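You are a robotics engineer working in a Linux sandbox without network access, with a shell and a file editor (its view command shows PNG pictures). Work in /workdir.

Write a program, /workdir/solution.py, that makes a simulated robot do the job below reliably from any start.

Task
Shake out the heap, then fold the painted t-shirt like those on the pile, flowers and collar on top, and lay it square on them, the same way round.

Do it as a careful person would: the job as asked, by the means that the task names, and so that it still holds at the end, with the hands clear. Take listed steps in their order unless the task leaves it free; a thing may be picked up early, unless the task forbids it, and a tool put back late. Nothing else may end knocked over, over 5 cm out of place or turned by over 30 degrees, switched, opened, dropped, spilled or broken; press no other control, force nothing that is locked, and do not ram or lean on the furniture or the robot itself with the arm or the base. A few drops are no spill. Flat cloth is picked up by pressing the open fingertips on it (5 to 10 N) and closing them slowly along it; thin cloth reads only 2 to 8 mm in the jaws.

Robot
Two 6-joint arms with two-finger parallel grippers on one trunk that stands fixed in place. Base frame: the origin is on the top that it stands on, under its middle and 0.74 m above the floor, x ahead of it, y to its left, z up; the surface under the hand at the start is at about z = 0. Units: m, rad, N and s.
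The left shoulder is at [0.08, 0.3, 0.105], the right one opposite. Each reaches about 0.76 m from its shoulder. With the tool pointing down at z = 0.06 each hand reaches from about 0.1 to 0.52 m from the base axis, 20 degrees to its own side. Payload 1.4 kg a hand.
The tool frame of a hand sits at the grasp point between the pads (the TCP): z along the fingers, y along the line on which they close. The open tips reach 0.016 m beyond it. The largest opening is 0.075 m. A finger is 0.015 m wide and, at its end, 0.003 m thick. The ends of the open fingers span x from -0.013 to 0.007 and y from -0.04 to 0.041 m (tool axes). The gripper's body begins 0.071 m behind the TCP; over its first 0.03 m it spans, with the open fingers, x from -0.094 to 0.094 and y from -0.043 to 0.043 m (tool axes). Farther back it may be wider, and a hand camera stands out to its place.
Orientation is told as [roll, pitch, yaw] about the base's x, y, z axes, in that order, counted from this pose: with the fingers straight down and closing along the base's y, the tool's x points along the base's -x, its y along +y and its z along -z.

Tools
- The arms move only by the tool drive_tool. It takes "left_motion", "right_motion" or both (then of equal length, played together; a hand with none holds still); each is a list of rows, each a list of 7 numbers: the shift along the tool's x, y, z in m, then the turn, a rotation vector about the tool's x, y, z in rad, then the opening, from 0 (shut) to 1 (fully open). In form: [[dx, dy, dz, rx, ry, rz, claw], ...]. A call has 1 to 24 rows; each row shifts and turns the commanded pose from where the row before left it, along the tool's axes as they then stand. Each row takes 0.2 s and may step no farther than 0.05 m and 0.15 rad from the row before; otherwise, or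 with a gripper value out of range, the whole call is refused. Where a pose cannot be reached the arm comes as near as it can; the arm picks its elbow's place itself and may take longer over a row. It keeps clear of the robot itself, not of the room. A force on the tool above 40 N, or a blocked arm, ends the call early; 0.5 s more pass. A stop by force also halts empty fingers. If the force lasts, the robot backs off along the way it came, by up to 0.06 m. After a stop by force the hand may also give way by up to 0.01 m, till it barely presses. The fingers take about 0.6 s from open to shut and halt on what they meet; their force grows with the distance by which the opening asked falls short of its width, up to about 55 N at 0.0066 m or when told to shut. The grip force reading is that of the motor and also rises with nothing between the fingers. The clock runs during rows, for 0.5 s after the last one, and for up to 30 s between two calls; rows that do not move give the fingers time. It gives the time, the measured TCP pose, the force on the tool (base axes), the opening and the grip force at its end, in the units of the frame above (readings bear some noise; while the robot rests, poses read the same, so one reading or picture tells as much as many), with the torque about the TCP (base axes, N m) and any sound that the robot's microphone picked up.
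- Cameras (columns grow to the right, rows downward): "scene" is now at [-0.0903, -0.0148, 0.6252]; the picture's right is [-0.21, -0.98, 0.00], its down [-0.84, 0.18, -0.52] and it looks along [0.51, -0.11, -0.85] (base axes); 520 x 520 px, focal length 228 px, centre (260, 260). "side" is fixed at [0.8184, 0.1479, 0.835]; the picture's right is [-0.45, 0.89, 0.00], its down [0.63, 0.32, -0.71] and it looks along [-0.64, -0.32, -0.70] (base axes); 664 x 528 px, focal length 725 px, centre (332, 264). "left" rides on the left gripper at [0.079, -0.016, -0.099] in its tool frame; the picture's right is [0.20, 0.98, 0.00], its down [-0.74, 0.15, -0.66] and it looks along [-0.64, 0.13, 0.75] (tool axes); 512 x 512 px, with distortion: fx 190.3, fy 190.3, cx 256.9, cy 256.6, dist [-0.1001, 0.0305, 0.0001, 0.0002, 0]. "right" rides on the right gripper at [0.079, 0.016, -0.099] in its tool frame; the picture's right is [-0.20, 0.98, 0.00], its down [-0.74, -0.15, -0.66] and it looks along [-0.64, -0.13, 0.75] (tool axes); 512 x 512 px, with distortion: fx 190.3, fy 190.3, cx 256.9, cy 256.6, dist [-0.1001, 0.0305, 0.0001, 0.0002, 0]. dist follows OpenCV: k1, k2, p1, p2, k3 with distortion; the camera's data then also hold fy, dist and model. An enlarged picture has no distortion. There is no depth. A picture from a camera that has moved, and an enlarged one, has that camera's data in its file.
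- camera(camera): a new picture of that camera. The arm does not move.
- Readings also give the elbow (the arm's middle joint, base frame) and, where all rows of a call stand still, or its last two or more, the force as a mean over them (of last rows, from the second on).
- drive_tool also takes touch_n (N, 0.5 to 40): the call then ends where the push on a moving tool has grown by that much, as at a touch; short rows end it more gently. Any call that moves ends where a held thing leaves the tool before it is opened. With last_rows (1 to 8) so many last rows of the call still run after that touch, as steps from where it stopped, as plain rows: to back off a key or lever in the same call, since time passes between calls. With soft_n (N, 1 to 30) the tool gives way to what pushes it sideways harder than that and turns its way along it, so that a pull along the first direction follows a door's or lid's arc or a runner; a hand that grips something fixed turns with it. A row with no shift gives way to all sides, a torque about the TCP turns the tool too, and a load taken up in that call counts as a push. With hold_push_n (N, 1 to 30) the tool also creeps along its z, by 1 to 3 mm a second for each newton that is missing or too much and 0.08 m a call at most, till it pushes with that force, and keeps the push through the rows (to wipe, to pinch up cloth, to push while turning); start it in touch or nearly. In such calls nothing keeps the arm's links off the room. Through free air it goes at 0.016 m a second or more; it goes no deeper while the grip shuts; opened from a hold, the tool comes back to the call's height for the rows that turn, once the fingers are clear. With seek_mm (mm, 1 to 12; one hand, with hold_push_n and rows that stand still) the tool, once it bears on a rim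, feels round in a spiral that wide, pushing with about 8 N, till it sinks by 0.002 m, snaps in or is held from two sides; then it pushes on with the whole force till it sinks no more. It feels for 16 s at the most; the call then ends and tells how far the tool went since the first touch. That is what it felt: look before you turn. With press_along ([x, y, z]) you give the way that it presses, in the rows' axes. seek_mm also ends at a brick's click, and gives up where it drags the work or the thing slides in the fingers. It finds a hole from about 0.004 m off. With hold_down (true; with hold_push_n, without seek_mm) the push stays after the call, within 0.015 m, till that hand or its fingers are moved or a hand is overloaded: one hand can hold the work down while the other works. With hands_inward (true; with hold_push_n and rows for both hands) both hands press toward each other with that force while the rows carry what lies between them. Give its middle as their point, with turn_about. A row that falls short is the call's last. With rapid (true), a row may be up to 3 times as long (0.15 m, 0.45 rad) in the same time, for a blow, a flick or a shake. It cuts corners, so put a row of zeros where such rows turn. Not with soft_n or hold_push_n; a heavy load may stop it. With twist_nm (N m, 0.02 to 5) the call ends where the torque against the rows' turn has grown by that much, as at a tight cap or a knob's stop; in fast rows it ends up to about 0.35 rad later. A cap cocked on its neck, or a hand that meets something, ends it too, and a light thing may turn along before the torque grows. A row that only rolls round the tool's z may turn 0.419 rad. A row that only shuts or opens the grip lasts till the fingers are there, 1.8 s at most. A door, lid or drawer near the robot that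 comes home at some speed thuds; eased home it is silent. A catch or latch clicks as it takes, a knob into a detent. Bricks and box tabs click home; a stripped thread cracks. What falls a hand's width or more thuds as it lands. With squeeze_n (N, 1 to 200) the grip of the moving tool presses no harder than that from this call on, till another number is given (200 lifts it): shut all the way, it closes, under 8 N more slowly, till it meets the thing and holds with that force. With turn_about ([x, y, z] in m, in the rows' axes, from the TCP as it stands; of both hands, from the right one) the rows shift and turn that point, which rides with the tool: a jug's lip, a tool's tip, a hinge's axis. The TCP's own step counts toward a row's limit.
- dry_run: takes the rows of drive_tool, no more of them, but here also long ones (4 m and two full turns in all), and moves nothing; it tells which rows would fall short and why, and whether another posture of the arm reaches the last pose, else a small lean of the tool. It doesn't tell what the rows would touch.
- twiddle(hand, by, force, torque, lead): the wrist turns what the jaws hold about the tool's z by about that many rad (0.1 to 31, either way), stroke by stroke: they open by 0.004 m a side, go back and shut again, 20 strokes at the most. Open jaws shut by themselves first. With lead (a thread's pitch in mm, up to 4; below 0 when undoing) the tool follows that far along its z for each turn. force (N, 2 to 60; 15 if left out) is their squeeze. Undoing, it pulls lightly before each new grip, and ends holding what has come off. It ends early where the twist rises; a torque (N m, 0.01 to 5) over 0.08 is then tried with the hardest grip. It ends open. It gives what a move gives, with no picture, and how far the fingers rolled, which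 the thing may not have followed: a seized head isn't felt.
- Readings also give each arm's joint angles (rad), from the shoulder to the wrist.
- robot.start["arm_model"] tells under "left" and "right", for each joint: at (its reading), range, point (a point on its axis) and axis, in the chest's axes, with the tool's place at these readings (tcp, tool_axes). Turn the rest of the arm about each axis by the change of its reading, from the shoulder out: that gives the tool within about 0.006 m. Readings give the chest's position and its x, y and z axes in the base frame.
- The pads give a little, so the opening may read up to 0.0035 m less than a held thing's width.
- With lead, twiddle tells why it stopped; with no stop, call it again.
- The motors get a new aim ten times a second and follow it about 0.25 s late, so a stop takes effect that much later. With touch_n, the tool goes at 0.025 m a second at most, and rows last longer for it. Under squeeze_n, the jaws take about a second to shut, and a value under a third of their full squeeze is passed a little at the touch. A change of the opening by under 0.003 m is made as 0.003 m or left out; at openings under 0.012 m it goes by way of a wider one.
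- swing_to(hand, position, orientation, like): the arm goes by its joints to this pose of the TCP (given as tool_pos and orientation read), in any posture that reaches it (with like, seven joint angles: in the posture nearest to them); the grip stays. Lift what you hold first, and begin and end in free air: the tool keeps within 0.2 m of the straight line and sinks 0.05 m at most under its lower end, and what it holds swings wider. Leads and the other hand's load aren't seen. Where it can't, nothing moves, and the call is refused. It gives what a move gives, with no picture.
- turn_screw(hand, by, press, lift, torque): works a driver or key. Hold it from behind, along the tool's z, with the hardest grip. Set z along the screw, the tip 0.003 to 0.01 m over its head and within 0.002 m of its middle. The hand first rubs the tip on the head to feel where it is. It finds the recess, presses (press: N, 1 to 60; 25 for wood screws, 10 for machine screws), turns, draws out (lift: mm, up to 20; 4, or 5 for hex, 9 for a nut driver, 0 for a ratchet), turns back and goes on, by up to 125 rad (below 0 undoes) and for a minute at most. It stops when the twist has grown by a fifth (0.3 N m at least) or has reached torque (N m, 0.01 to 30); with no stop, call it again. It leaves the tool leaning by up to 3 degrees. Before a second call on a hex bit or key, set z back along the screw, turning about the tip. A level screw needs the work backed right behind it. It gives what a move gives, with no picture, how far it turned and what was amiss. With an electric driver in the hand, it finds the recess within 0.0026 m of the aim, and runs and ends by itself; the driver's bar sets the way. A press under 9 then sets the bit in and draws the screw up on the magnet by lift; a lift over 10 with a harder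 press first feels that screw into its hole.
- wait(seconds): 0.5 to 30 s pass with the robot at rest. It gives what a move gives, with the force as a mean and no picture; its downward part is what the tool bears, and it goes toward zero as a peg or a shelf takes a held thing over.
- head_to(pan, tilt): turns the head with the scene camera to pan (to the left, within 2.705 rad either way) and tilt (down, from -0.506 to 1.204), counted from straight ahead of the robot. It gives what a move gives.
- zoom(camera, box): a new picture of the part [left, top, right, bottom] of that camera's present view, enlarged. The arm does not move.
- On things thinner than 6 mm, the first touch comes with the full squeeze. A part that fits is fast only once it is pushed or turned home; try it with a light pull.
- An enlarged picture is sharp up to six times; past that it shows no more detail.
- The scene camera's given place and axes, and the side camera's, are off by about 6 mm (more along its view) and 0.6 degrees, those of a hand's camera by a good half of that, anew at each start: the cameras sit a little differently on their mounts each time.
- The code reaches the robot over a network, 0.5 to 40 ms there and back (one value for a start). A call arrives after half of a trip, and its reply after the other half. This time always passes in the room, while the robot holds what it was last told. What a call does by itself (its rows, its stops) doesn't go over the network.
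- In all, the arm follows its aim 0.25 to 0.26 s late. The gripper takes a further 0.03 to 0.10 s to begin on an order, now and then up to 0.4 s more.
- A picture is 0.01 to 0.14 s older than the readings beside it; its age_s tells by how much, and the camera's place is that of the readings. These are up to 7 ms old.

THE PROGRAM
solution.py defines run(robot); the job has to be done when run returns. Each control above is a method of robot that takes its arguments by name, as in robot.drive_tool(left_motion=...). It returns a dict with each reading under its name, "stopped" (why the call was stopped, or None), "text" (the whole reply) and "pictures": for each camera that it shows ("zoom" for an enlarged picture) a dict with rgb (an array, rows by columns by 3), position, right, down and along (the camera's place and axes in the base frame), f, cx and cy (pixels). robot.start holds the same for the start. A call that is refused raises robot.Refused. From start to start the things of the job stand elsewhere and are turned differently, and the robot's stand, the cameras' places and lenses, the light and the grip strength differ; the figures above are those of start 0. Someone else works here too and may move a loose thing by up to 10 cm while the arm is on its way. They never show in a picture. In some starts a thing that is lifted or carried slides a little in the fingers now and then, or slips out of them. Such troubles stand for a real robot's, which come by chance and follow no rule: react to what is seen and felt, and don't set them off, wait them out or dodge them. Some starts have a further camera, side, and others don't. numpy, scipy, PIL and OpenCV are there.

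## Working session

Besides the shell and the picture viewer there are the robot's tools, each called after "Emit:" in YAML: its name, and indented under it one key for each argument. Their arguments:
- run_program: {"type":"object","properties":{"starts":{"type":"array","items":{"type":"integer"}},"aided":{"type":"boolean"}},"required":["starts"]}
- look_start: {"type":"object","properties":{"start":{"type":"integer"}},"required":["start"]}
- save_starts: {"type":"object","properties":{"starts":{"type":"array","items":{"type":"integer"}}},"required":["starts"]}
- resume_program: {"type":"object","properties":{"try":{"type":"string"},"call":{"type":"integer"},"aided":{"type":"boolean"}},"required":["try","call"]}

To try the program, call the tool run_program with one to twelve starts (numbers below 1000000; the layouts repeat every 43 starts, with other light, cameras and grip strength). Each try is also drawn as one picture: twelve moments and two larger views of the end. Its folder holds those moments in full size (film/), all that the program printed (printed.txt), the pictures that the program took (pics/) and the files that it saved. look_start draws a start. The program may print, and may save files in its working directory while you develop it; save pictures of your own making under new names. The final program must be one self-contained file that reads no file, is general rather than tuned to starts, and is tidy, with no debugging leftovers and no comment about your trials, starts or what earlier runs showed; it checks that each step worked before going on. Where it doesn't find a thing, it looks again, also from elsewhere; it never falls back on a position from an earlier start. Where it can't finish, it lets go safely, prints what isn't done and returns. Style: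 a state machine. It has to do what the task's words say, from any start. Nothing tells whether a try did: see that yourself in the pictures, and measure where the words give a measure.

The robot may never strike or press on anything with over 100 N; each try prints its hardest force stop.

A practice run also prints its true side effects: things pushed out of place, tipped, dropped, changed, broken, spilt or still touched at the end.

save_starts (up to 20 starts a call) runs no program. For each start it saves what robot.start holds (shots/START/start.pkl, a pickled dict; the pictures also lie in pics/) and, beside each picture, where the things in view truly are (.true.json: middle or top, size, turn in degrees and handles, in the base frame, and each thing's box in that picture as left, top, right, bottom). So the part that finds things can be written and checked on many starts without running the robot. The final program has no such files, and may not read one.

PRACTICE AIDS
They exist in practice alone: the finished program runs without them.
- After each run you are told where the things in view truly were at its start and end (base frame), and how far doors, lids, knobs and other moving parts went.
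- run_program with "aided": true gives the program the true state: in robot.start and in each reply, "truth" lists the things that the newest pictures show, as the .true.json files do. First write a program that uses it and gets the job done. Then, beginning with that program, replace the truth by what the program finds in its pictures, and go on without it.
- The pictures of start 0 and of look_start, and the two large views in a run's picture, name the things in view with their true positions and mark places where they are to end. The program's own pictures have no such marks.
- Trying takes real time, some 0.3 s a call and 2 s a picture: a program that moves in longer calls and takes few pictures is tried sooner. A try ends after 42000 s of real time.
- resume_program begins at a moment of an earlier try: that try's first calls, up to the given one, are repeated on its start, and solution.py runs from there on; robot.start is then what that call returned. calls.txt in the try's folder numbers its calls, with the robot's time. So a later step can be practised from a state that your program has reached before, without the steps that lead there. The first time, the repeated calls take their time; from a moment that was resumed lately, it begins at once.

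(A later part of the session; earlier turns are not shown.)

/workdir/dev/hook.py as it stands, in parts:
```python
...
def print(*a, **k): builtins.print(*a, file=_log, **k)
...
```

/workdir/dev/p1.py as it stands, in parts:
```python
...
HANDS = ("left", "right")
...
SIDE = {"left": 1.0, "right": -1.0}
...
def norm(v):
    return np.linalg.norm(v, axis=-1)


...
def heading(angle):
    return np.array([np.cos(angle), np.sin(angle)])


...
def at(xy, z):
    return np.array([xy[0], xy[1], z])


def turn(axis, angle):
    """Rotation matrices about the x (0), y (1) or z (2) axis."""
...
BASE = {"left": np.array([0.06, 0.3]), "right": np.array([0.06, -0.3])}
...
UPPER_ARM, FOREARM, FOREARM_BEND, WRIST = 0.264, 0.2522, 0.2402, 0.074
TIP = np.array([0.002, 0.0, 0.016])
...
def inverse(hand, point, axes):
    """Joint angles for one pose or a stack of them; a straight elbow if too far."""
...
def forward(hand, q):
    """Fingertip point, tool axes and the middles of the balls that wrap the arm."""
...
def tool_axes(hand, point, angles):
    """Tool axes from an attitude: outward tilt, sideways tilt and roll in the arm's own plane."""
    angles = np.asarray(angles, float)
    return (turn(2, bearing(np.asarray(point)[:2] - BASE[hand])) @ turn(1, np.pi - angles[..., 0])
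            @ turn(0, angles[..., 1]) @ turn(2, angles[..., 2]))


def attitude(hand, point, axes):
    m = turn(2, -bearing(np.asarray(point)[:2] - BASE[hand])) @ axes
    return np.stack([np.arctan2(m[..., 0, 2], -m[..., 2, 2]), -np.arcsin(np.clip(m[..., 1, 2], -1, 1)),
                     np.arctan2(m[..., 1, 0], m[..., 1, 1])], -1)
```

```bash
cd /workdir; cat dev/p2.py
```

```text
# ------------------------------------------------------------------ vision

class Grid:
    """A view from straight above: rows run against x, columns against y."""

    def __init__(self, x_range, y_range, step):
        self.step = step
        self.corner = np.array([x_range[1], y_range[1]])
        rows, cols = np.mgrid[:round((x_range[1] - x_range[0]) / step), :round((y_range[1] - y_range[0]) / step)]
        self.xy = self.corner - step * np.stack([rows, cols], -1)
        self.shape = rows.shape

    def cell(self, xy):
        return (self.corner - np.asarray(xy)[..., :2]) / self.step

    def sample(self, image, xy):
        cell = np.moveaxis(self.cell(xy), -1, 0)
        flat = ndimage.map_coordinates(image.astype(np.float32, copy=False), cell.reshape(2, -1), order=1, mode="nearest")
        return flat.reshape(cell.shape[1:])

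    def fill(self, polygon):
        mask = np.zeros(self.shape, np.uint8)
        cv2.fillPoly(mask, [np.round(self.cell(polygon)[:, ::-1] * 16).astype(np.int32)], 1, shift=4)
        return mask > 0

    def depth(self, mask):
        """Signed distance to the mask's rim, positive inside."""
        inner, outer = (cv2.distanceTransform(m.astype(np.uint8), cv2.DIST_L2, 5) for m in (mask, ~mask))
        return np.where(mask, inner - 0.5, 0.5 - outer).clip(-1e3, 1e3) * np.float32(self.step)

    def outline(self, mask):
        """The largest outer contour, counterclockwise from above."""
        contours = cv2.findContours(mask.astype(np.uint8), cv2.RETR_EXTERNAL, cv2.CHAIN_APPROX_NONE)[0]
        return self.corner - self.step * max(contours, key=cv2.contourArea)[:, 0, ::-1]

    def area(self, mask):
        return mask.sum() * self.step ** 2


def project(picture, points, error=np.zeros(6)):
    """Pixels of points; error is the turn and shift of the camera on its mount."""
    d = (points - picture["position"] - error[3:]) @ Rotation.from_rotvec(error[:3]).as_matrix()
    depth = np.maximum(d @ picture["along"], 1e-3)
    return np.stack([d @ picture["right"] / depth * picture["f"] + picture["cx"],
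                     d @ picture["down"] / depth * picture["f"] + picture["cy"]], -1)


def top_view(picture, grid, z=0.0, error=np.zeros(6)):
    """The picture laid on a level plane, and where on that plane it shows anything."""
    pixels = project(picture, np.dstack([grid.xy, np.full(grid.shape, z)]), error).astype(np.float32)
    height, width = picture["rgb"].shape[:2]
    seen = ((pixels > 0) & (pixels < [width - 1, height - 1])).all(-1)
    return cv2.remap(picture["rgb"], pixels, None, cv2.INTER_LINEAR, borderMode=cv2.BORDER_REPLICATE), seen


def hues(rgb, blur=1.0):
    """Blueness and greenness, which shade does not change."""
    red, green, blue = np.moveaxis(np.log(cv2.GaussianBlur(rgb.astype(np.float32), (0, 0), blur) + 8), -1, 0)
    return blue - red, green - (blue + red) / 2


def blobs(mask, least):
    """The connected parts of at least so many cells, the largest first."""
    count, labels, stats, _ = cv2.connectedComponentsWithStats(mask.astype(np.uint8))
    order = 1 + np.argsort(-stats[1:, cv2.CC_STAT_AREA])
    return [labels == i for i in order if stats[i, cv2.CC_STAT_AREA] >= least]


def morph(mask, operation, radius):
    kernel = cv2.getStructuringElement(cv2.MORPH_ELLIPSE, (2 * radius + 1, 2 * radius + 1))
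    return cv2.morphologyEx(mask.astype(np.uint8), operation, kernel) > 0


def find_table(picture):
    """The room around the table, and the blueness of the table top in this light."""
    grid = Grid((-0.6, 1.2), (-1.0, 1.0), 0.006)
    rgb, seen = top_view(picture, grid)
    blue, green = hues(rgb, 1.5)
    x, y = np.moveaxis(grid.xy, -1, 0)
    near = seen & (np.abs(x - 0.08) < 0.1) & (np.abs(y) < 0.18) & (blue < np.median(blue[seen]) + 0.15)
    near &= rgb[..., 1] > 0.7 * np.median(rgb[..., 1][near])
    table_blue = np.median(blue[near])
    blue, green = blue - table_blue, green - np.median(green[near])
    lit = seen & (rgb[..., 1] > 0.6 * np.median(rgb[..., 1][near])) & (blue < 0.12)
    votes = np.where((blue > -0.09) & (green > -0.028), 1.0, -1.0)[lit][::3]
    points = grid.xy[lit][::3]

    def rectangle(angle):
        normals = np.array([heading(angle + k * np.pi / 2) for k in range(4)])
        spans, offsets, steps = points @ normals.T, np.full(4, 0.3), np.arange(0, 1.2, 0.005)
        for k in list(range(4)) * 2:
            within = (np.delete(spans - offsets, k, 1) < 0).all(1)
            gain = np.cumsum(np.histogram(spans[within, k], steps, weights=votes[within])[0])
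            offsets[k] = steps[1 + np.argmax(gain)]
        return votes[(spans < offsets).all(1)].sum(), angle, normals, offsets

    rough = max(map(rectangle, np.radians(np.arange(0, 90, 5))), key=lambda r: r[0])[1]
    normals, offsets = max(map(rectangle, rough + np.radians(np.arange(-3, 3.1, 0.5))), key=lambda r: r[0])[2:]
    beyond = grid.xy @ normals.T - offsets
    walled = np.zeros(4, bool)
    for k in range(4):
        strip = (beyond[..., k] > 0.02) & (beyond[..., k] < 0.1) & (np.delete(beyond, k, -1) < 0).all(-1)
        floor = (blue[strip & seen] < -0.1).sum()
        shown = (strip & seen).sum()
        walled[k] = floor <= 0.15 * shown and (shown > 0.1 * strip.sum() or normals[k, 0] > -0.3)
    return Room(normals, offsets, walled), table_blue


def find_fingertips(picture, tips, pointing, table_blue):
    """Pixels of the two open fingertips, expected near the given points; None if unclear."""
    scale = picture["f"] / norm(tips.mean(0) - picture["position"])
    expected = project(picture, tips)
    way = expected.mean(0) - project(picture, tips.mean(0) - 0.05 * pointing)
    if norm(way) < 0.015 * scale:
        return None
    way = unit(way)
    value = cv2.GaussianBlur(picture["rgb"].max(2).astype(np.float32), (0, 0), 1.0)
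    dark = (value < 0.52 * np.percentile(value, 70)) & (hues(picture["rgb"])[0] < table_blue + 0.3)
    ends = []
    for part in blobs(morph(dark, cv2.MORPH_OPEN, 1), 300):
        rim = max(cv2.findContours(part.astype(np.uint8), cv2.RETR_EXTERNAL, cv2.CHAIN_APPROX_NONE)[0], key=len)[:, 0]
        ahead, reach = rim @ way, int(0.015 * scale)
        for i in np.flatnonzero(ahead == ndimage.maximum_filter1d(ahead, 2 * reach + 1, mode="wrap")):
            near = rim[np.arange(i - reach, i + reach + 1) % len(rim)]
            if norm(near[0] - near[-1]) < 1.2 * reach:
                ends.append(near[near @ way > ahead[i] - 0.0015 * scale].mean(0))
    pairs = [np.array([a, b]) - expected for a in ends for b in ends]
    pairs = [p for p in pairs if norm(p[0] - p[1]) < 0.012 * scale and norm(p.mean(0)) < 0.04 * scale]
    return expected + min(pairs, key=lambda p: norm(p[0] - p[1])) if pairs else None


class Eye:
    """The scene camera, which looks at the table through enlarged pictures."""
    GRID = Grid((-0.16, 0.86), (-0.62, 0.62), 0.002)

    def __init__(self, robot):
        self.robot = robot
        self.error = np.zeros(6)
        self.face(0.0, 0.98)
        self.room, self.table_blue = find_table(self.whole)

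    def face(self, pan, tilt):
        self.robot.head_to(pan=pan, tilt=tilt)
        self.whole = self.robot.camera(camera="scene")["pictures"]["scene"]

    def close_up(self, points):
        """An enlarged picture that holds all the points."""
        pixels = project(self.whole, np.asarray(points), self.error)
        size = np.array(self.whole["rgb"].shape[1::-1])
        half = np.minimum(np.ptp(pixels, axis=0).max() / 2 + 2, size / 2)
        middle = np.clip((pixels.min(0) + pixels.max(0)) / 2, half, size - half)
        box = [float(v) for v in (*(middle - half), *(middle + half))]
        return self.robot.zoom(camera="scene", box=box)["pictures"]["zoom"]

    def view(self, middle=(0.33, 0.0), radius=0.5, z=0.0):
        ring = [at(np.asarray(middle) + radius * heading(a), z) for a in np.arange(12) * np.pi / 6]
        return View(self, self.close_up(ring), z)


class View:
    """One picture from above, split into cloth, flowers and what the robot hides."""

    def __init__(self, eye, picture, z):
        self.grid = eye.GRID
        self.picture, self.z = picture, z
        self.rgb, self.seen = top_view(picture, self.grid, z, eye.error)
        blue, green = hues(self.rgb, 0.7)
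        blue -= eye.table_blue
        cloth = morph(self.seen & (blue > 0.45), cv2.MORPH_OPEN, 1)
        self.yellow = self.seen & (blue < -0.45) & (green > 0.15) & morph(cloth, cv2.MORPH_DILATE, 8)
        self.cloth = ndimage.binary_fill_holes(cloth | (morph(cloth | self.yellow, cv2.MORPH_CLOSE, 4)
                                                        & morph(self.yellow, cv2.MORPH_DILATE, 6)))
        self.parts = blobs(self.cloth, 150)
```

```bash
cd /workdir; cat dev/p3.py; cat dev/hook.py; cat dev/e1.py; cat dev/mk.sh
```

```text
# ------------------------------------------------------------------ motion

def leg(step=0.048, rows=1, **goals):
    """A straight stretch; each hand's goal is (point, axes, jaw), with None for no change."""
    return step, rows, goals


class Arms:
    """Both arms, commanded by where their fingertips are to be."""

    def __init__(self, robot, room):
        self.robot, self.room = robot, room
        self.reply = robot.start
        self.error = {hand: np.zeros(9) for hand in HANDS}
        self.sent = {hand: self.reading(hand) for hand in HANDS}
        self.wish = {hand: self.sent[hand][1] for hand in HANDS}
        self.jaw = {hand: OPENING for hand in HANDS}
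        self.holding = set()

    def reading(self, hand):
        roll, pitch, yaw = self.reply[hand + "_orientation"]
        axes = turn(2, yaw) @ turn(1, pitch) @ turn(0, roll) @ DOWN
        return np.array(self.reply[hand + "_tool_pos"]) + axes @ TIP, axes

    @staticmethod
    def corrected(hand, pose, error):
        """The true pose behind a reading, given offsets of the joints and a shift."""
        tip, axes, _ = forward(hand, inverse(hand, *pose) + error[:6])
        return tip + error[6:], axes

    def uncorrected(self, hand, point, axes):
        error = self.error[hand]
        return forward(hand, inverse(hand, point - error[6:], axes) - error[:6])[:2]

    def pose(self, hand):
        return self.corrected(hand, self.reading(hand), self.error[hand])

    def aim(self, hand):
        return self.corrected(hand, self.sent[hand], self.error[hand])

    def width(self, hand):
        return self.reply[hand + "_grip_width"]

    def stretch(self, hand, start, end, count):
        """Poses along a straight line, each leant as far as reach and walls demand."""
        poses = []
        for share in np.arange(1, count + 1) / count:
            point = start[0] + share * (end[0] - start[0])
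            angles, _ = self.room.lean(hand, point, start[1] + share * (end[1] - start[1]))
            poses.append((point, tool_axes(hand, point, angles)))
        return poses

    def plan(self, legs):
        hands = [hand for hand in HANDS if any(hand in goals for _, _, goals in legs)]
        ways = {hand: [(*self.aim(hand), self.jaw[hand])] for hand in hands}
        for step, count, goals in legs:
            most = 0.3 if step > 0.05 else 0.14
            ends, jaws = {}, {}
            for hand in hands:
                here, axes, jaw = ways[hand][-1]
                point, wish, new_jaw = goals.get(hand, (None, None, None))
                start = here, attitude(hand, here, axes)
                ends[hand], jaws[hand] = (start, start), (jaw, jaw if new_jaw is None else new_jaw)
                if point is None and wish is None:
                    continue
                point = here if point is None else np.asarray(point, float)
                self.wish[hand] = self.wish[hand] if wish is None else wish
                angles = attitude(hand, point, self.wish[hand])
                if wish is None:
                    angles[2] = start[1][2] + wrap(angles[2] - start[1][2])
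                angles, fault = self.room.lean(hand, point, angles)
                if fault > 0.015:
                    raise Setback(f"the {hand} hand cannot reach {np.round(point, 2)}")
                ends[hand] = start, (point, angles)
                count = max(count, int(np.ceil(norm(point - here) / step)))
            for _ in range(5):
                poses = {hand: [ways[hand][-1][:2]] * count if ends[hand][0] is ends[hand][1]
                         else self.stretch(hand, *ends[hand], count) for hand in hands}
                turned = max(norm(rotvec(a[1], b[1])) for hand in hands
                             for a, b in zip(ways[hand][-1:] + poses[hand], poses[hand]))
                if turned <= most or count > 20:
                    break
                count = min(int(np.ceil(count * turned / most)), count + 8)
            for hand in hands:
                first, last = jaws[hand]
                ways[hand] += [(*pose, first + (last - first) * (i + 1) / len(poses[hand]))
                               for i, pose in enumerate(poses[hand])]
        return {hand: [(*self.uncorrected(hand, point, axes), jaw) for point, axes, jaw in way[1:]]
                for hand, way in ways.items()}

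    def rows(self, ways, most_shift, most_turn):
        """Relative rows for drive_tool; a step that is too long is cut up."""
        rows = {hand: [] for hand in ways}
        last = {hand: (self.sent[hand][0] - self.sent[hand][1] @ TIP, self.sent[hand][1]) for hand in ways}
        for poses in zip(*ways.values()):
            goals = {hand: (point - axes @ TIP, axes, jaw) for hand, (point, axes, jaw) in zip(ways, poses)}
            parts = int(max(max(norm(goals[hand][0] - last[hand][0]) / most_shift,
                                norm(rotvec(last[hand][1], goals[hand][1])) / most_turn) for hand in ways)) + 1
            for hand, (point, axes, jaw) in goals.items():
                shift, spin = (point - last[hand][0]) / parts, rotvec(last[hand][1], axes) / parts
                frame = last[hand][1]
                for _ in range(parts):
                    rows[hand].append([float(v) for v in (*(frame.T @ shift), *spin, np.clip(jaw / OPENING, 0, 1))])
                    frame = frame @ Rotation.from_rotvec(spin).as_matrix()
                last[hand] = point, axes
        return rows

    def move(self, *legs, **options):
        ways = self.plan(legs)
        if any(step > 0.05 for step, _, _ in legs):
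            options["rapid"] = True
        rows = self.rows(ways, *((0.149, 0.449) if options.get("rapid") else (0.0499, 0.149)))
        for first in range(0, max(map(len, rows.values())), 24):
            self.reply = self.robot.drive_tool(**{hand + "_motion": rows[hand][first:first + 24] for hand in rows}, **options)
            if self.reply["stopped"]:
                for hand in ways:
                    self.sent[hand] = self.reading(hand)
                raise Setback(self.reply["stopped"])
        for hand, way in ways.items():
            self.sent[hand], self.jaw[hand] = way[-1][:2], way[-1][2]

    def press(self, hand, force, *legs):
        """Play the legs while the hand keeps pushing straight down."""
        self.move(*legs, hold_push_n=force, press_along=[float(v) for v in -self.sent[hand][1][2]])
        point, axes = self.sent[hand]
        self.sent[hand] = at(point, self.reading(hand)[0][2] - force * self.give(hand)), axes

    def give(self, hand, pose=None):
        """How far the soft joints let the fingertips rise for each newton from below."""
        q = inverse(hand, *(pose or self.reading(hand)))
        levers = (forward(hand, q + 0.01 * np.eye(6))[0][:, 2] - forward(hand, q)[0][2]) / 0.01
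        return levers ** 2 @ (1 / np.array([80.0, 80.0, 80.0, 10.0, 10.0, 10.0]))

    def settle(self, hand):
        """At rest in free air the command is taken to lie near the reading."""
        point, axes = self.sent[hand]
        self.sent[hand] = point + 0.6 * (self.reading(hand)[0] - point), axes

    def pinch_axes(self, hand, point, closing, slack=0.3):
        """Axes with both fingertips level and closing near a direction, and their cost."""
        swerve, flip, tilt = (a.ravel() for a in np.meshgrid(
            np.radians(np.arange(-90, 90, 7.5)), [0, np.pi], np.radians(np.arange(-60, 61, 4))))
        axes = turn(2, bearing(closing) - np.pi / 2 + swerve + flip) @ turn(1, tilt) @ DOWN
        faults = self.room.fault(hand, point, axes) + self.room.fault(hand, point + 0.04 * UP, axes)
        roll = attitude(hand, point, axes)[:, 2]
        costs = 1000 * faults + 0.1 * (swerve / slack) ** 2 + 2 * tilt ** 2 + 0.1 * roll ** 2 + 100 * (np.abs(roll) > 1.85)
        return axes[np.argmin(costs)], costs.min()

    def park(self, *hands):
        """Take hands out of the scene camera's view of the table."""
        goals = {}
        for hand in hands or HANDS:
            for x, y, z in ((0.04, 0.5, 0.09), (0.16, 0.42, 0.09), (0.2, 0.31, 0.09), (0.39, 0.31, 0.085), (0.39, 0.22, 0.085)):
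                point = np.array([x, SIDE[hand] * y, z])
                way = np.linspace(at(BASE[hand] + [0.3, 0], z), point, 8)[1:]
                if all(self.room.fault(hand, p, tool_axes(hand, p, np.zeros(3))) == 0 for p in way):
                    break
            goals[hand] = point, tool_axes(hand, point, np.zeros(3)), None
        self.travel(**goals)

    def travel(self, *then, **goals):
        """Go up if low, then round the arm's base to goals in free air."""
        legs = [leg(0.07, **{hand: (at(self.aim(hand)[0], 0.07), None, None) for hand in goals if self.aim(hand)[0][2] < 0.05})]
        bends = {}
        for hand, (point, axes, jaw) in goals.items():
            here, now = self.aim(hand)
            a, b = here[:2] - BASE[hand], point[:2] - BASE[hand]
            middle = at(BASE[hand] + heading((bearing(a) + bearing(b)) / 2) * (norm(a) + norm(b)) / 2, max(here[2], point[2], 0.1))
            angles = (attitude(hand, here, now) + attitude(hand, point, axes)) / 2
            if norm(a - b) > 0.12:
                bends[hand] = middle, tool_axes(hand, middle, angles), jaw
        legs += [leg(0.08, **bends), leg(0.08, **goals)]
        self.move(*[each for each in legs if each[2]], *then)
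        for hand in goals:
            if not then and hand not in self.holding:
                self.settle(hand)


def calibrate(arms, eye):
    """Touch free spots of the table in view of the camera, and fit the arms' and the camera's errors."""
    grid, room = eye.GRID, eye.room
    view = eye.view()
    free = np.minimum(-grid.depth(view.cloth) - 0.075, room.inside(grid.xy) - 0.06)
    spots = np.mgrid[0.17:0.56:0.03, -0.3:0.31:0.03].reshape(2, -1).T
    spots = spots[grid.sample(free, spots) > 0]
    touches = []
    for hand in HANDS:
        options = []
        for xy in spots:
            if 0.18 < norm(xy - BASE[hand]) < 0.6:
                axes, cost = arms.pinch_axes(hand, at(xy, 0), across(xy - eye.whole["position"][:2]), 0.25)
                if cost < 1.8:
                    options.append((xy, axes))
        tried, good = [], 0
        while options and good < 5 and len(tried) < 9:
            xy, axes = options.pop(int(np.argmax([min([norm(o[0] - t) for t in tried], default=-norm(o[0] - [0.3, 0]))
                                                  for o in options])))
            tried.append(xy)
            arms.travel(leg(0.03, **{hand: (at(xy, 0.022), None, None)}), **{hand: (at(xy, 0.09), axes, OPENING)})
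            arms.press(hand, 3, leg(rows=10, **{hand: (None, None, None)}))
            point, axes = arms.reading(hand)
            tips = point + np.outer([-1, 1], axes[:, 1]) * (arms.width(hand) / 2 + 0.0015)
            picture = eye.close_up([point + 0.085 * heading3 for heading3 in np.vstack([np.eye(3)[:2], -np.eye(3)[:2]])])
            pixels = find_fingertips(picture, tips, axes[:, 2], eye.table_blue)
            if pixels is not None:
                touches.append((hand, (point, axes), arms.width(hand) / 2 + 0.0015, picture, pixels))
                good += 1
            arms.move(leg(**{hand: (at(xy, 0.09), None, None)}))
            arms.settle(hand)
        arms.park(hand)
    fit_errors(arms, eye, touches)
    return touches


def fit_errors(arms, eye, touches):
    spread = np.array([0.01] * 3 + [0.006] * 3 + ([0.015, 0.015, 0.02, 0.04, 0.04, 0.04] + [0.004] * 3) * 2)

    def misfit(x):
        errors = dict(zip(HANDS, x[6:].reshape(2, 9)))
        gaps = []
        for hand, pose, half, picture, pixels in touches:
            point, axes = Arms.corrected(hand, pose, errors[hand])
            tips = point + np.outer([-half, half], axes[:, 1])
            off = (project(picture, tips, x[:6]) - pixels) * norm(point - picture["position"]) / picture["f"]
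            gaps += [*(off.mean(0) / 0.0015), *((off[0] - off[1]) / 0.0015), tips[:, 2].min() / 0.0015]
        return np.array(gaps)

    def soft(x):
        gaps = misfit(x * spread)
        return np.r_[gaps / (1 + (gaps / 3) ** 2) ** 0.25, x]

    x = least_squares(soft, np.zeros(24), diff_step=1e-4, max_nfev=12).x * spread
    eye.error = x[:6]
    arms.error = dict(zip(HANDS, x[6:].reshape(2, 9)))
    return misfit(x).reshape(-1, 5) * 1.5


# ================================================================ development hooks
import builtins, os, re, time, pickle
np.set_printoptions(precision=3, suppress=True, linewidth=220)
_log = open('log.txt', 'w', buffering=1)
def print(*a, **k): builtins.print(*a, file=_log, **k)
START = int(re.findall(r'start(\d+)', os.getcwd())[-1])
class Spy:
    def __init__(s, robot):
        s._r = robot; s.start = robot.start; s.Refused = robot.Refused; s.n = 0; s.clock = 0; s.truth = robot.start.get('truth'); s.t0 = time.time()
    def __getattr__(s, name):
        def call(**k):
            t = time.time(); out = getattr(s._r, name)(**k); s.n += 1
            if out.get('truth'): s.truth = out['truth']
            if 'clock' in out:
                extra = [l for l in out['text'].split('\n') if not l.startswith(('left_', 'right_', 'chest', 'clock', 'head', 'stops so')) and 'joints allow' not in l]
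                hs = [h for h in HANDS if h + '_motion' in k]
                print(f'  [{s.n} {name} wall {time.time()-t:.0f} dt {out["clock"]-s.clock:.1f} t {out["clock"]}]', *[f'{h[0].upper()} {out[h+"_tool_pos"]} F{out[h+"_wrist_force"]} w {out[h+"_grip_width"]}' for h in hs], *(['!!', extra] if extra else []))
                s.clock = out['clock']
            return out
        return call
    def shirt(s):
        return next((t for t in s.truth or [] if t['name'].startswith('painted t')), None)
_count = [0]
def keep(name, obj):
    _count[0] += 1
    f = f'k{_count[0]:03d}_{name}'
    print('KEEP', f)
    if isinstance(obj, np.ndarray): cv2.imwrite(f + '.jpg', obj[..., ::-1], [cv2.IMWRITE_JPEG_QUALITY, 92])
    else: pickle.dump(obj, open(f + '.pkl', 'wb'))
def run(robot):
    robot=Spy(robot)
    eye=Eye(robot);arms=Arms(robot,eye.room)
    print(eye.room.normals[0],eye.room.offsets,eye.room.walled)
    arms.park()
    t=calibrate(arms,eye)
    keep('cal',dict(t=t,err=eye.error,aerr=arms.error,truth=robot.truth,view=eye.view().picture,whole=eye.whole,tb=eye.table_blue,room=vars(eye.room)))
    print(fit_errors(arms,eye,t).round(1));print(eye.error,arms.error)
#!/bin/bash
cd /workdir/dev; cat p[0-9].py hook.py "$@" > ../solution.py; python3 -m py_compile ../solution.py && echo built
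```

View /workdir/start0/pics/000_side.png

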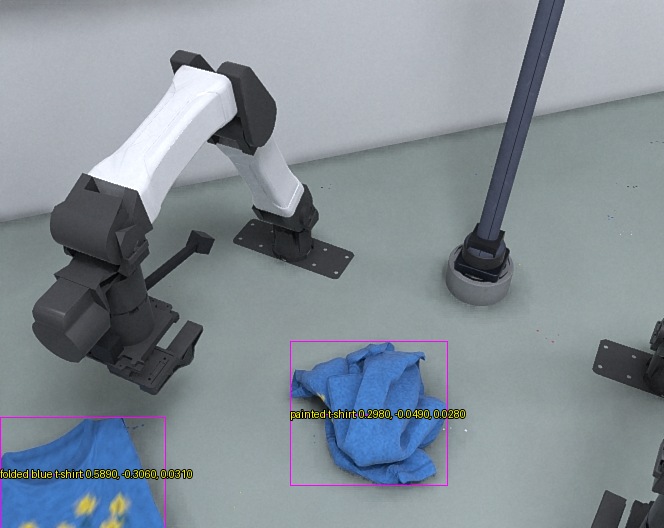

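```bash
cd /workdir; ls runs; ls runs/00[4-7]*; cat shots/2/pics/000_scene.true.json | head -80; cat dev/fake.py; cat dev/mont.py; cat dev/t3.py
```

```text
002_start1
004_start5
005_start0
005_start16
005_start2
005_start5
006_start0
006_start11
006_start13
006_start17
006_start2
006_start21
006_start7
006_start9
007_start13
007_start15
007_start2
008_start0
008_start11
008_start2
008_start21
008_start7
008_start9
009_start0
009_start1
runs/004_start5:
calls.txt
film
film.png
pics
printed.txt
solution.py

runs/005_start0:
calls.txt
film
film.png
pics
printed.txt
solution.py

runs/005_start16:
calls.txt
film
film.png
pics
printed.txt
solution.py

runs/005_start2:
calls.txt
film
film.png
pics
printed.txt
solution.py

runs/005_start5:
calls.txt
film
film.png
pics
printed.txt
solution.py

runs/006_start0:
calls.txt
data.pkl
film
film.png
log.txt
pics
printed.txt
solution.py

runs/006_start11:
calls.txt
data.pkl
film
film.png
log.txt
pics
printed.txt
solution.py

runs/006_start13:
calls.txt
data.pkl
film
film.png
log.txt
pics
printed.txt
solution.py

runs/006_start17:
calls.txt
data.pkl
film
film.png
log.txt
pics
printed.txt
solution.py

runs/006_start2:
calls.txt
data.pkl
film
film.png
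log.txt
pics
printed.txt
solution.py

runs/006_start21:
calls.txt
data.pkl
film
film.png
log.txt
pics
printed.txt
solution.py

runs/006_start7:
calls.txt
data.pkl
film
film.png
log.txt
pics
printed.txt
solution.py

runs/006_start9:
calls.txt
data.pkl
film
film.png
log.txt
pics
printed.txt
solution.py

runs/007_start13:
calls.txt
data.pkl
film
film.png
log.txt
pics
printed.txt
solution.py

runs/007_start15:
calls.txt
data.pkl
film
film.png
log.txt
pics
printed.txt
solution.py

runs/007_start2:
calls.txt
data.pkl
film
film.png
log.txt
pics
printed.txt
solution.py
{"time_s": 0.0, "things": [{"name": "painted t-shirt", "centre": [0.194, 0.111, 0.028], "corners": [[0.289, 0.193, 0.007], [0.107, 0.16, 0.038], [0.083, 0.065, 0.013], [0.285, 0.047, 0.011]], "top_z": 0.073, "own_corners": [[0.149, 0.063, 0.002], [0.24, 0.049, 0.002], [0.278, 0.064, 0.001], [0.101, 0.109, 0.001]], "lies_open": 0.2, "neck": [0.258, 0.19, 0.002], "box": [218, 249, 269, 308]}, {"name": "folded blue t-shirt", "centre": [0.542, 0.139, 0.031], "size": [0.189, 0.229, 0.021], "yaw": 162.0, "tilt": 0, "foot_top_z": [0.021, 0.042], "box": [220, 178, 280, 221]}, {"name": "folded blue t-shirt", "centre": [0.546, 0.131, 0.01], "size": [0.189, 0.229, 0.021], "yaw": 159.0, "tilt": 0, "foot_top_z": [0.0, 0.021], "box": [223, 194, 281, 224]}, {"name": "pink painted ornament", "centre": [0.412, -0.405, 0.56], "size": [0.068, 0.068, 0.18], "yaw": -110.0, "tilt": 0, "foot_top_z": [0.47, 0.65], "box": [515, 73, 520, 87]}]}"""A kinematic stand-in robot for catching plain programming errors before a real try."""
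import pickle,sys,os,numpy as np,cv2
from scipy.spatial.transform import Rotation as Rot
class Fake:
    class Refused(Exception): pass
    def __init__(s,start,pic=None):
        s.start=pickle.load(open(f'/workdir/shots/{start}/start.pkl','rb'));s.o=dict(s.start);s.pic=pic or s.start['pictures']['scene'];s.t=0
    def head_to(s,**k): return dict(s.o)
    def wait(s,**k): return dict(s.o)
    def camera(s,**k): return dict(pictures={'scene':s.pic},text='')
    def zoom(s,camera,box):
        k=520/(box[2]-box[0]);p=dict(s.pic)
        p['rgb']=cv2.warpAffine(p['rgb'],np.array([[k,0,-box[0]*k],[0,k,-box[1]*k]]),(520,520));p['f']*=k;p['cx']=(p['cx']-box[0])*k;p['cy']=(p['cy']-box[1])*k
        return dict(pictures={'zoom':p},text='')
    def drive_tool(s,**k):
        D=np.diag([-1.,1,-1]);m=3 if k.get('rapid') else 1
        for h in('left','right'):
            if h+'_motion' not in k: continue
            p=np.array(s.o[h+'_tool_pos']);R=Rot.from_euler('xyz',s.o[h+'_orientation']).as_matrix()@D
            assert 1<=len(k[h+'_motion'])<=24
            for r in k[h+'_motion']:
                assert np.linalg.norm(r[:3])<=0.05*m and np.linalg.norm(r[3:6])<=0.15*m,r
                p=p+R@r[:3];R=R@Rot.from_rotvec(r[3:6]).as_matrix()
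            if 'hold_push_n' in k: p[2]=0.016
            s.o[h+'_tool_pos']=p.round(4).tolist();s.o[h+'_orientation']=Rot.from_matrix(R@D).as_euler('xyz').tolist();s.o[h+'_grip_width']=round(max(0.003,r[6]*0.075),4)
            n=len(k[h+'_motion'])
        s.t+=0.5+0.2*n;s.o['clock']=round(s.t,1)
        return dict(s.o)
if __name__=='__main__':
    st=int(sys.argv[1]);d=f'/tmp/fake_start{st}';os.makedirs(d,exist_ok=True);os.chdir(d)
    for f in os.listdir(d): os.remove(f)
    sys.path.insert(0,'/workdir');import solution
    solution.run(Fake(st))
import sys,cv2,numpy as np,os
def mont(files,out,cols=3,size=520):
    ims=[]
    for f in files:
        im=cv2.imread(f) if isinstance(f,str) else f
        k=size/max(im.shape[:2]);im=cv2.resize(im,None,fx=k,fy=k,interpolation=cv2.INTER_AREA if k<1 else cv2.INTER_CUBIC)
        c=np.zeros((size,size,3),'u1');c[:im.shape[0],:im.shape[1]]=im[:size,:size]
        if isinstance(f,str): cv2.putText(c,os.path.basename(f)[:-4],(4,16),0,0.55,(0,0,255),2)
        ims.append(c)
    while len(ims)%cols: ims.append(ims[0]*0)
    cv2.imwrite(out,np.vstack([np.hstack(ims[i:i+cols]) for i in range(0,len(ims),cols)]))
if __name__=='__main__':
    mont(sys.argv[3:],'/workdir/dev/m.png',int(sys.argv[1]),int(sys.argv[2]))
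from kin import *
from ortho import project
from scipy.optimize import least_squares
TIP=np.array([-0.003,0,0.016])
def find_tip(pic,P,R):
    tip=P+R@TIP
    a=np.array(project(pic,tip));b=np.array(project(pic,tip-R[:,2]*0.05))
    k=pic['f']/np.linalg.norm(tip-pic['position'])
    d=(a-b)/np.linalg.norm(a-b)
    if np.linalg.norm(a-b)<0.02*k: return None
    im=cv2.GaussianBlur(pic['rgb'],(0,0),1.2).astype(float)
    v=im.max(2);dark=v<0.55*np.percentile(v,85)
    dark&=(im[...,2]-im[...,0])/(im[...,2]+im[...,0]+10)<0.28
    dark=cv2.morphologyEx(dark.astype('u1'),cv2.MORPH_OPEN,np.ones((5,5)))
    n,lab,st,_=cv2.connectedComponentsWithStats(dark)
    ys,xs=np.nonzero(lab==1+np.argmax(st[1:,4]));q=np.c_[xs,ys]-a
    al=q@d;ac=q@[-d[1],d[0]]
    m=(np.abs(ac)<0.035*k)&(np.abs(al)<0.04*k)
    if not m.any(): return None
    top=al[m].max();e=m&(al>top-0.0015*k);w=m&(al>top-0.01*k)
    if np.ptp(ac[w])>0.02*k: return None
    return a+d*top+np.array([-d[1],d[0]])*ac[e].mean()
if __name__=='__main__':
  for s in (0,7,11,13,17,2,9,21):
    d=pickle.load(open(f'../runs/006_start{s}/data.pkl','rb'))
    obs=[]
    for h,P,R,pic,w in d['cal']:
        uv=find_tip(pic,P,R)
        if uv is not None: obs.append((h,ik(h,P,R),pic,uv))
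    def res(x,prior=True):
        r=[]
        for h,q,pic,uv in obs:
            o=x[6:12] if h=='left' else x[12:18]
            p,R,_=fk(h,q+o);t=p+R@TIP
            t=Rot.from_rotvec(x[:3]).apply(t-pic['position']-x[3:6])+pic['position']
            r+=list((np.array(project(pic,t))-uv)/pic['f']*np.linalg.norm(t-pic['position'])/0.001)
        if prior: r+=list(x/np.r_[[0.01]*3,[0.006]*3,[0.01,0.015,0.02,0.04,0.04,0.04]*2])
        return np.array(r)
    x=least_squares(res,np.zeros(18)).x
    print(s,len(obs),'before',np.abs(res(x*0,0)).mean().round(1),'after',np.abs(res(x,0)).mean().round(1),np.abs(res(x,0)).max().round(1),np.degrees(x[:3]).round(1),(x[3:6]*1000).round(),np.degrees(x[6:12]).round(1),np.degrees(x[12:]).round(1))
```

```bash
cd /workdir/dev; cat e2.py; python3 - <<'E'
import pickle,re,collections
D=[]
for s in (0,1): D+=[(i%2,g,t) for i,(g,t) in enumerate(pickle.load(open(f'../runs/009_start{s}/k001_dry.pkl','rb')))]
c=collections.Counter()
for k,g,t in D:
    key=re.sub(r'[-\d.]+','#',t)
    c[(k,key[:230])]+=1
for k,v in c.most_common(14): print(v,k)
E
```

```text
def run(robot):
    raw=robot;robot=Spy(robot)
    eye=Eye(robot);arms=Arms(robot,eye.room)
    arms.move(leg(right=([0.4,-0.2,0.1],None,None),left=([0.4,0.2,0.1],None,None)))
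    rng=np.random.default_rng(START);out=[]
    free=Room(eye.room.normals,eye.room.offsets+5,eye.room.walled)
    while len(out)<400:
        goal={}
        kind=len(out)%2
        if kind==0:
            c=np.array([rng.uniform(0.2,0.5),rng.uniform(-0.25,0.25),rng.choice([0.005,0.05,0.15,0.3])]);d=rng.uniform(0.03,0.13)*at(heading(rng.uniform(0,np.pi)),rng.uniform(-0.2,0.2))
            pts={'left':c+d,'right':c-d}
        else:
            pts={'left':np.array([rng.uniform(0.03,0.25),rng.uniform(-0.25,0.5),rng.choice([0.005,0.05,0.1])]),'right':np.array([0.4,-0.3,0.08])}
        for h in HANDS:
            a,f=free.lean(h,pts[h],[rng.choice([0,0,0.3,0.6]),0,rng.uniform(-1.8,1.8)] if kind==0 or h=='left' else [0,0,0])
            if f==0 and pts[h][2]>0: goal[h]=(pts[h],tool_axes(h,pts[h],a),float(rng.choice([0,0.04])))
        if len(goal)<2: continue
        rows={}
        for h,(p,R,j) in goal.items():
            p0,R0=arms.sent[h]
            rows[h+'_motion']=[[*map(float,R0.T@(p-R@TIP-p0+R0@TIP)),*map(float,rotvec(R0,R)),j/0.075]]
        try: o=raw.dry_run(**rows)
        except raw.Refused as e: o={'text':'REFUSED '+str(e)}
        if len(out)<8: print(o)
        out.append((goal,o['text']))
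    keep('dry',out)
317 (0, 'every row is in reach')
243 (1, 'every row is in reach')
62 (1, "left hand would fall short: row # (row #: the arm would meet the robot's body; short by # m and # rad; no clear posture reaches the last pose from here)")
62 (1, "left hand would fall short: row # (row #: the arm would meet the robot's body; short by # m and # rad; no clear posture reaches the last pose from here; it does with the tool turned by [#, #, #] rad about the base axes)")
36 (0, 'left hand would fall short: row # (row #: the arm would meet the other arm; short by # m and # rad; another posture of the arm reaches the last pose)\nright hand would fall short: row # (row #: the arm would meet the other arm; sho')
13 (1, 'left hand would fall short: row # (row #: the arm would meet the other arm; short by # m and # rad; no clear posture reaches the last pose from here; it does with the tool turned by [#, #, #] rad about the base axes)')
11 (0, 'right hand would fall short: row # (row #: the arm would meet the other arm; short by # m and # rad; no clear posture reaches the last pose from here; it does with the tool turned by [#, #, #] rad about the base axes)')
10 (0, 'left hand would fall short: row # (row #: the arm would meet the other arm; short by # m and # rad; no clear posture reaches the last pose from here; it does with the tool turned by [#, #, #] rad about the base axes)\nright hand wo')
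9 (0, 'right hand would fall short: row # (row #: the arm would meet the other arm; short by # m and # rad; another posture of the arm reaches the last pose)')
9 (1, 'left hand would fall short: row # (row #: the arm would meet the other arm; short by # m and # rad; no clear posture reaches the last pose from here)')
7 (0, 'left hand would fall short: row # (row #: the arm would meet the other arm; short by # m and # rad; another posture of the arm reaches the last pose)')
7 (0, 'left hand would fall short: row # (row #: the arm would meet the other arm; short by # m and # rad; no clear posture reaches the last pose from here; it does with the tool turned by [#, #, #] rad about the base axes)')
5 (1, "left hand would fall short: row # (row #: the arm would meet the robot's body; short by # m and # rad; another posture of the arm reaches the last pose)")
3 (1, 'left hand would fall short: row # (row #: joint # at its end (# is at the shoulder); short by # m and # rad; no clear posture reaches the last pose from here; it does with the tool turned by [#, #, #] rad about the base axes)')
```

```bash
cd /workdir/dev; cat > t8.py <<'E'
import pickle,re,collections
exec(open('p1.py').read())
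D=[]
for s in (0,1): D+=[(i%2,g,t) for i,(g,t) in enumerate(pickle.load(open(f'../runs/009_start{s}/k001_dry.pkl','rb')))]
im=np.full((900,1200,3),255,'u1')
for k,g,t in D:
    if k==1:
        p,R,j=g['left'];a=attitude('left',p,R)
        col=(0,160,0) if t.startswith('every') else (0,0,255) if 'body' in t else (255,0,0) if 'other' in t else (0,0,0)
        f=lambda p:(int(700-p[1]*1400),int(600-p[0]*1400))
        cv2.circle(im,f(p),3+int(p[2]*40),col,-1)
        cv2.line(im,f(p),f(p+R[:,0]*0.015),col,1)
for c in [(0,0),(0.06,0.3),(0.06,-0.3)]: cv2.circle(im,f(c),70,(0,0,0),1)
cv2.imwrite('m.png',im[200:750])
E
python3 t8.py
```

```text
(no output)
```

View /workdir/dev/m.png

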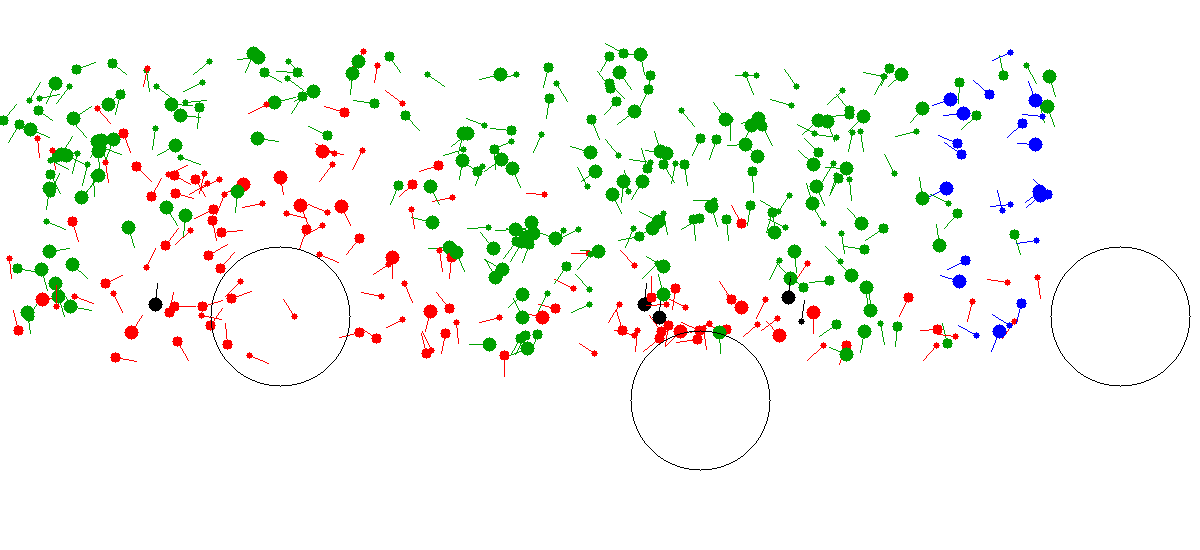

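```bash
cd /workdir/dev; cat > t8.py <<'E'
import pickle,re,collections
exec(open('p1.py').read())
from scipy.optimize import minimize
D=[]
for s in (0,1): D+=[(i%2,g,t) for i,(g,t) in enumerate(pickle.load(open(f'../runs/009_start{s}/k001_dry.pkl','rb')))]
D=[d for d in D if 'at its end' not in d[2] and 'another posture' not in d[2]]
names='base shoulder up1 up2 hump f1 f2 end wrist motor body railA railB cam fing tipA tipB'.split()
def balls(h,p,R,j,x):
    q=inverse(h,p,R);tip,ax,b=forward(h,q)
    sh=at(BASE[h]+0.02*heading(q[0]),0.105)
    hump,f1,f2,end,wrist=b[:5]
    el=sh+UPPER_ARM*np.array([np.sin(q[1])*np.cos(q[0]),np.sin(q[1])*np.sin(q[0]),np.cos(q[1])])
    pre=turn(2,q[0])@turn(1,q[1]+q[2]+q[3])@turn(0,q[4])
    T=lambda v: tip+ax@(np.array(v)-TIP)
    return np.array([at(BASE[h],0.03),sh,(2*sh+el)/3,(sh+2*el)/3,hump,f1,f2,end,wrist,wrist+pre@[-0.04,0,0],T([0,0,-0.125]),T([-0.03,0,-0.085]),T([-0.06,0,-0.085]),T([0.079,-0.016*SIDE[h],-0.099]),T([0,0,-0.04]),T([0,j/2,0]),T([0,-j/2,0])])
# print geometry
h='left';p=np.array([0.3,0.3,0]);print(dict(zip(names,balls(h,p,tool_axes(h,p,np.zeros(3)),0.04,0).round(3).tolist())))
B=np.array([[balls(h,*g[h],0) for h in HANDS] for k,g,t in D])
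pickle.dump((B,D),open('/tmp/B.pkl','wb'))
E
python3 t8.py; python3 - <<'E'
import pickle
d=pickle.load(open('/workdir/shots/2/start.pkl','rb'))
print(d['arm_model']['left'])
E
python3 mont.py 3 520 ../runs/008_start2/film/*[0-9][2-7]*.png 2>/dev/null; ls ../runs/008_start2/film ../runs/008_start2/pics | head -40
```

```text
{'base': [0.06, 0.3, 0.03], 'shoulder': [0.08, 0.3, 0.105], 'up1': [0.093, 0.3, 0.192], 'up2': [0.106, 0.3, 0.279], 'hump': [0.144, 0.3, 0.397], 'f1': [0.212, 0.3, 0.35], 'f2': [0.279, 0.3, 0.303], 'end': [0.346, 0.3, 0.256], 'wrist': [0.346, 0.3, 0.182], 'motor': [0.386, 0.3, 0.182], 'body': [0.302, 0.3, 0.141], 'railA': [0.332, 0.3, 0.101], 'railB': [0.362, 0.3, 0.101], 'cam': [0.223, 0.284, 0.115], 'fing': [0.302, 0.3, 0.056], 'tipA': [0.302, 0.32, 0.016], 'tipB': [0.302, 0.28, 0.016]}
{'at': [0.00646, 0.43965, 0.0, 1.3268, 1.38562, 1.56608, 0.00681], 'range': [[-2.58309, 3.01942], [-1.53589, 2.05949], [0.0, 0.0], [0.03491, 3.05433], [-1.53589, 1.53589], [0.03491, 3.10669], [-2.05949, 2.05949]], 'point': [[0.06, 0.3, -0.0409], [0.08, 0.2998, 0.0], [0.08, 0.2998, 0.0], [0.1924, 0.2991, 0.2389], [0.4443, 0.2975, 0.2502], [0.4831, 0.2973, 0.1758], [0.4432, 0.2974, 0.1409]], 'axis': [[0.0, 0.0, -1.0], [0.0064, 1.0, 0.0], [0.0, 0.0, 0.0], [0.0064, 1.0, 0.0], [0.0064, 1.0, 0.0], [0.9999, -0.0064, -0.0104], [0.0104, 0.0047, 0.9999]], 'slides': [False, False, False, False, False, False, False], 'tcp': [0.3978, 0.2967, 0.0103], 'tool_axes': [[-0.9999, -0.0003, 0.0104], [-0.0004, 1.0, -0.0047], [-0.0104, -0.0047, -0.9999]]}
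../runs/008_start2/film:
00_0s.png
01_7s.png
02_13s.png
03_24s.png
04_38s.png
05_49s.png
06_55s.png
07_67s.png
08_81s.png
09_92s.png
10_97s.png
11_107s.png

../runs/008_start2/pics:
000_left.json
000_left.png
000_right.json
000_right.png
000_scene.json
000_scene.png
000_side.json
000_side.png
002_scene.json
002_scene.png
004_zoom.json
004_zoom.png
008_zoom.json
008_zoom.png
013_zoom.json
013_zoom.png
018_zoom.json
018_zoom.png
023_zoom.json
023_zoom.png
028_zoom.json
028_zoom.png
032_zoom.json
032_zoom.png
037_zoom.json
```

```bash
cd /workdir/dev; cat > t8.py <<'E'
import pickle,re,collections
exec(open('p1.py').read())
from scipy.optimize import minimize
np.set_printoptions(precision=3,suppress=True,linewidth=200)
D=[]
for s in (0,1): D+=[(i%2,g,t) for i,(g,t) in enumerate(pickle.load(open(f'../runs/009_start{s}/k001_dry.pkl','rb')))]
D=[d for d in D if 'at its end' not in d[2] and 'another posture' not in d[2]]
names='base shoulder up1 up2 hump f1 f2 end wrist motor body fing stalk cam tip'.split()
def balls(h,p,R,j):
    q=inverse(h,p,R);tip,ax,b=forward(h,q)
    sh=at(BASE[h]+0.02*heading(q[0]),0.105)
    hump,f1,f2,end,wrist=b[:5]
    el=sh+UPPER_ARM*np.array([np.sin(q[1])*np.cos(q[0]),np.sin(q[1])*np.sin(q[0]),np.cos(q[1])])
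    pre=turn(2,q[0])@turn(1,q[1]+q[2]+q[3])@turn(0,q[4])
    T=lambda v: tip+ax@(np.array(v)-TIP)
    return np.array([at(BASE[h],0.02),sh,(2*sh+el)/3,(sh+2*el)/3,hump,f1,f2,end,wrist,wrist+pre@[-0.04,0,0],T([-0.046,0,-0.094]),T([-0.015,0,-0.04]),T([0.03,0,-0.099]),T([0.079,-0.016*SIDE[h],-0.099]),T([0,0,0.01])])
B=np.array([[balls(h,*g[h]) for h in HANDS] for k,g,t in D])
body=np.array(['body' in d[2] for d in D]);other=np.array(['other' in d[2] for d in D]);bad=body|other
dx=norm(B[:,0,:,None]-B[:,1,None,:])
ds=norm(B[:,0,7:,None]-B[:,0,None,:4])
pole=np.array([[0,0,0.02],[-0.01,0,0.08],[-0.025,0,0.16],[-0.04,0,0.24],[-0.055,0,0.32]])
dp=norm(B[:,0,4:,None]-pole)
r0=np.array([.055,.05,.04,.04,.05,.04,.04,.045,.045,.04,.06,.03,.015,.02,.015, .05,.03,.03,.03,.03, 0.01,0.01,0.01])
def gap(r):
    a=r[:15];p=r[15:20]
    return np.c_[(dx-a[:,None]-a).min((1,2))-r[20],(ds-a[7:,None]-a[:4]).min((1,2))-r[21],(dp-a[4:,None]-p).min((1,2))-r[22]]
def loss(r):
    g=gap(r).min(1)/0.006
    return np.logaddexp(0,np.where(bad,g,-g)).sum()+(((r-r0)/0.012)**2).sum()/2
r=minimize(loss,r0,method='Powell').x
print(dict(zip(names,r.round(3).tolist())),r[15:]);g=gap(r).min(1)
for m in (0,0.005,0.01,0.02,0.03): print(m,'missed',(bad&(g>m)).sum(),'of',bad.sum(),'false',(~bad&(g<m)).sum())
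for i in np.flatnonzero(bad&(g>0.01)): print(D[i][0],gap(r)[i],D[i][1]['left'][0],attitude('left',*D[i][1]['left'][:2]),D[i][1]['left'][2],D[i][2][40:130])
E
python3 t8.py
```

```text
{'base': 0.097, 'shoulder': 0.046, 'up1': 0.033, 'up2': 0.066, 'hump': 0.05, 'f1': 0.054, 'f2': 0.033, 'end': 0.048, 'wrist': 0.021, 'motor': 0.046, 'body': 0.035, 'fing': 0.037, 'stalk': 0.001, 'cam': 0.001, 'tip': 0.013} [ 0.059  0.037  0.037  0.025  0.017 -0.002  0.019  0.016]
0 missed 18 of 168 false 19
0.005 missed 15 of 168 false 31
0.01 missed 12 of 168 false 49
0.02 missed 5 of 168 false 93
0.03 missed 4 of 168 false 152
0 [0.018 0.135 0.316] [0.426 0.22  0.003] [ 0.     0.    -0.126] 0.04 1: the arm would meet the other arm; short by 0.008 m and 0.017 rad; no clear posture reac
0 [0.035 0.086 0.12 ] [0.152 0.147 0.162] [ 0.191 -0.     1.468] 0.04 1: the arm would meet the other arm; short by 0.117 m and 0.646 rad; no clear posture reac
1 [0.02  0.16  0.119] [ 0.215 -0.179  0.1  ] [ 0.358 -0.    -0.03 ] 0.04 : the arm would meet the other arm; short by 0.009 m and 0.035 rad; no clear posture reach
0 [0.015 0.181 0.109] [ 0.253 -0.17   0.048] [0.233 0.    0.757] 0.0 : the arm would meet the other arm; short by 0.018 m and 0.087 rad; no clear posture reach
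0 [0.103 0.203 0.177] [ 0.405 -0.192  0.068] [ 0.63   0.    -0.152] 0.04 1: the arm would meet the robot's body; short by 0.045 m and 0.122 rad; no clear posture r
0 [0.027 0.112 0.317] [0.455 0.213 0.064] [ 0.   -0.   -0.05] 0.04 1: the arm would meet the other arm; short by 0.009 m and 0.0 rad; no clear posture reache
1 [0.011 0.165 0.042] [ 0.039 -0.169  0.005] [ 0.3    0.    -0.891] 0.0 : the arm would meet the robot's body; short by 0.043 m and 0.07 rad; no clear posture rea
1 [0.163 0.116 0.018] [ 0.126 -0.03   0.05 ] [0.3   0.    1.242] 0.04 : the arm would meet the robot's body; short by 0.005 m and 0.035 rad; no clear posture re
1 [0.014 0.144 0.035] [ 0.085 -0.186  0.1  ] [ 0.274 -0.     0.345] 0.0 : the arm would meet the other arm; short by 0.01 m and 0.035 rad; no clear posture reache
0 [0.043 0.203 0.158] [ 0.314 -0.194  0.005] [ 0.253 -0.    -1.327] 0.0 1: the arm would meet the robot's body; short by 0.03 m and 0.035 rad; no clear posture re
1 [0.408 0.012 0.208] [0.067 0.459 0.005] [ 0.     0.    -1.621] 0.04 : the arm would meet the robot's body; short by 0.184 m and 1.309 rad; no clear posture re
0 [0.085 0.203 0.126] [ 0.329 -0.191  0.048] [0.295 0.    1.488] 0.0 1: the arm would meet the robot's body; short by 0.012 m and 0.052 rad; no clear posture r
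```

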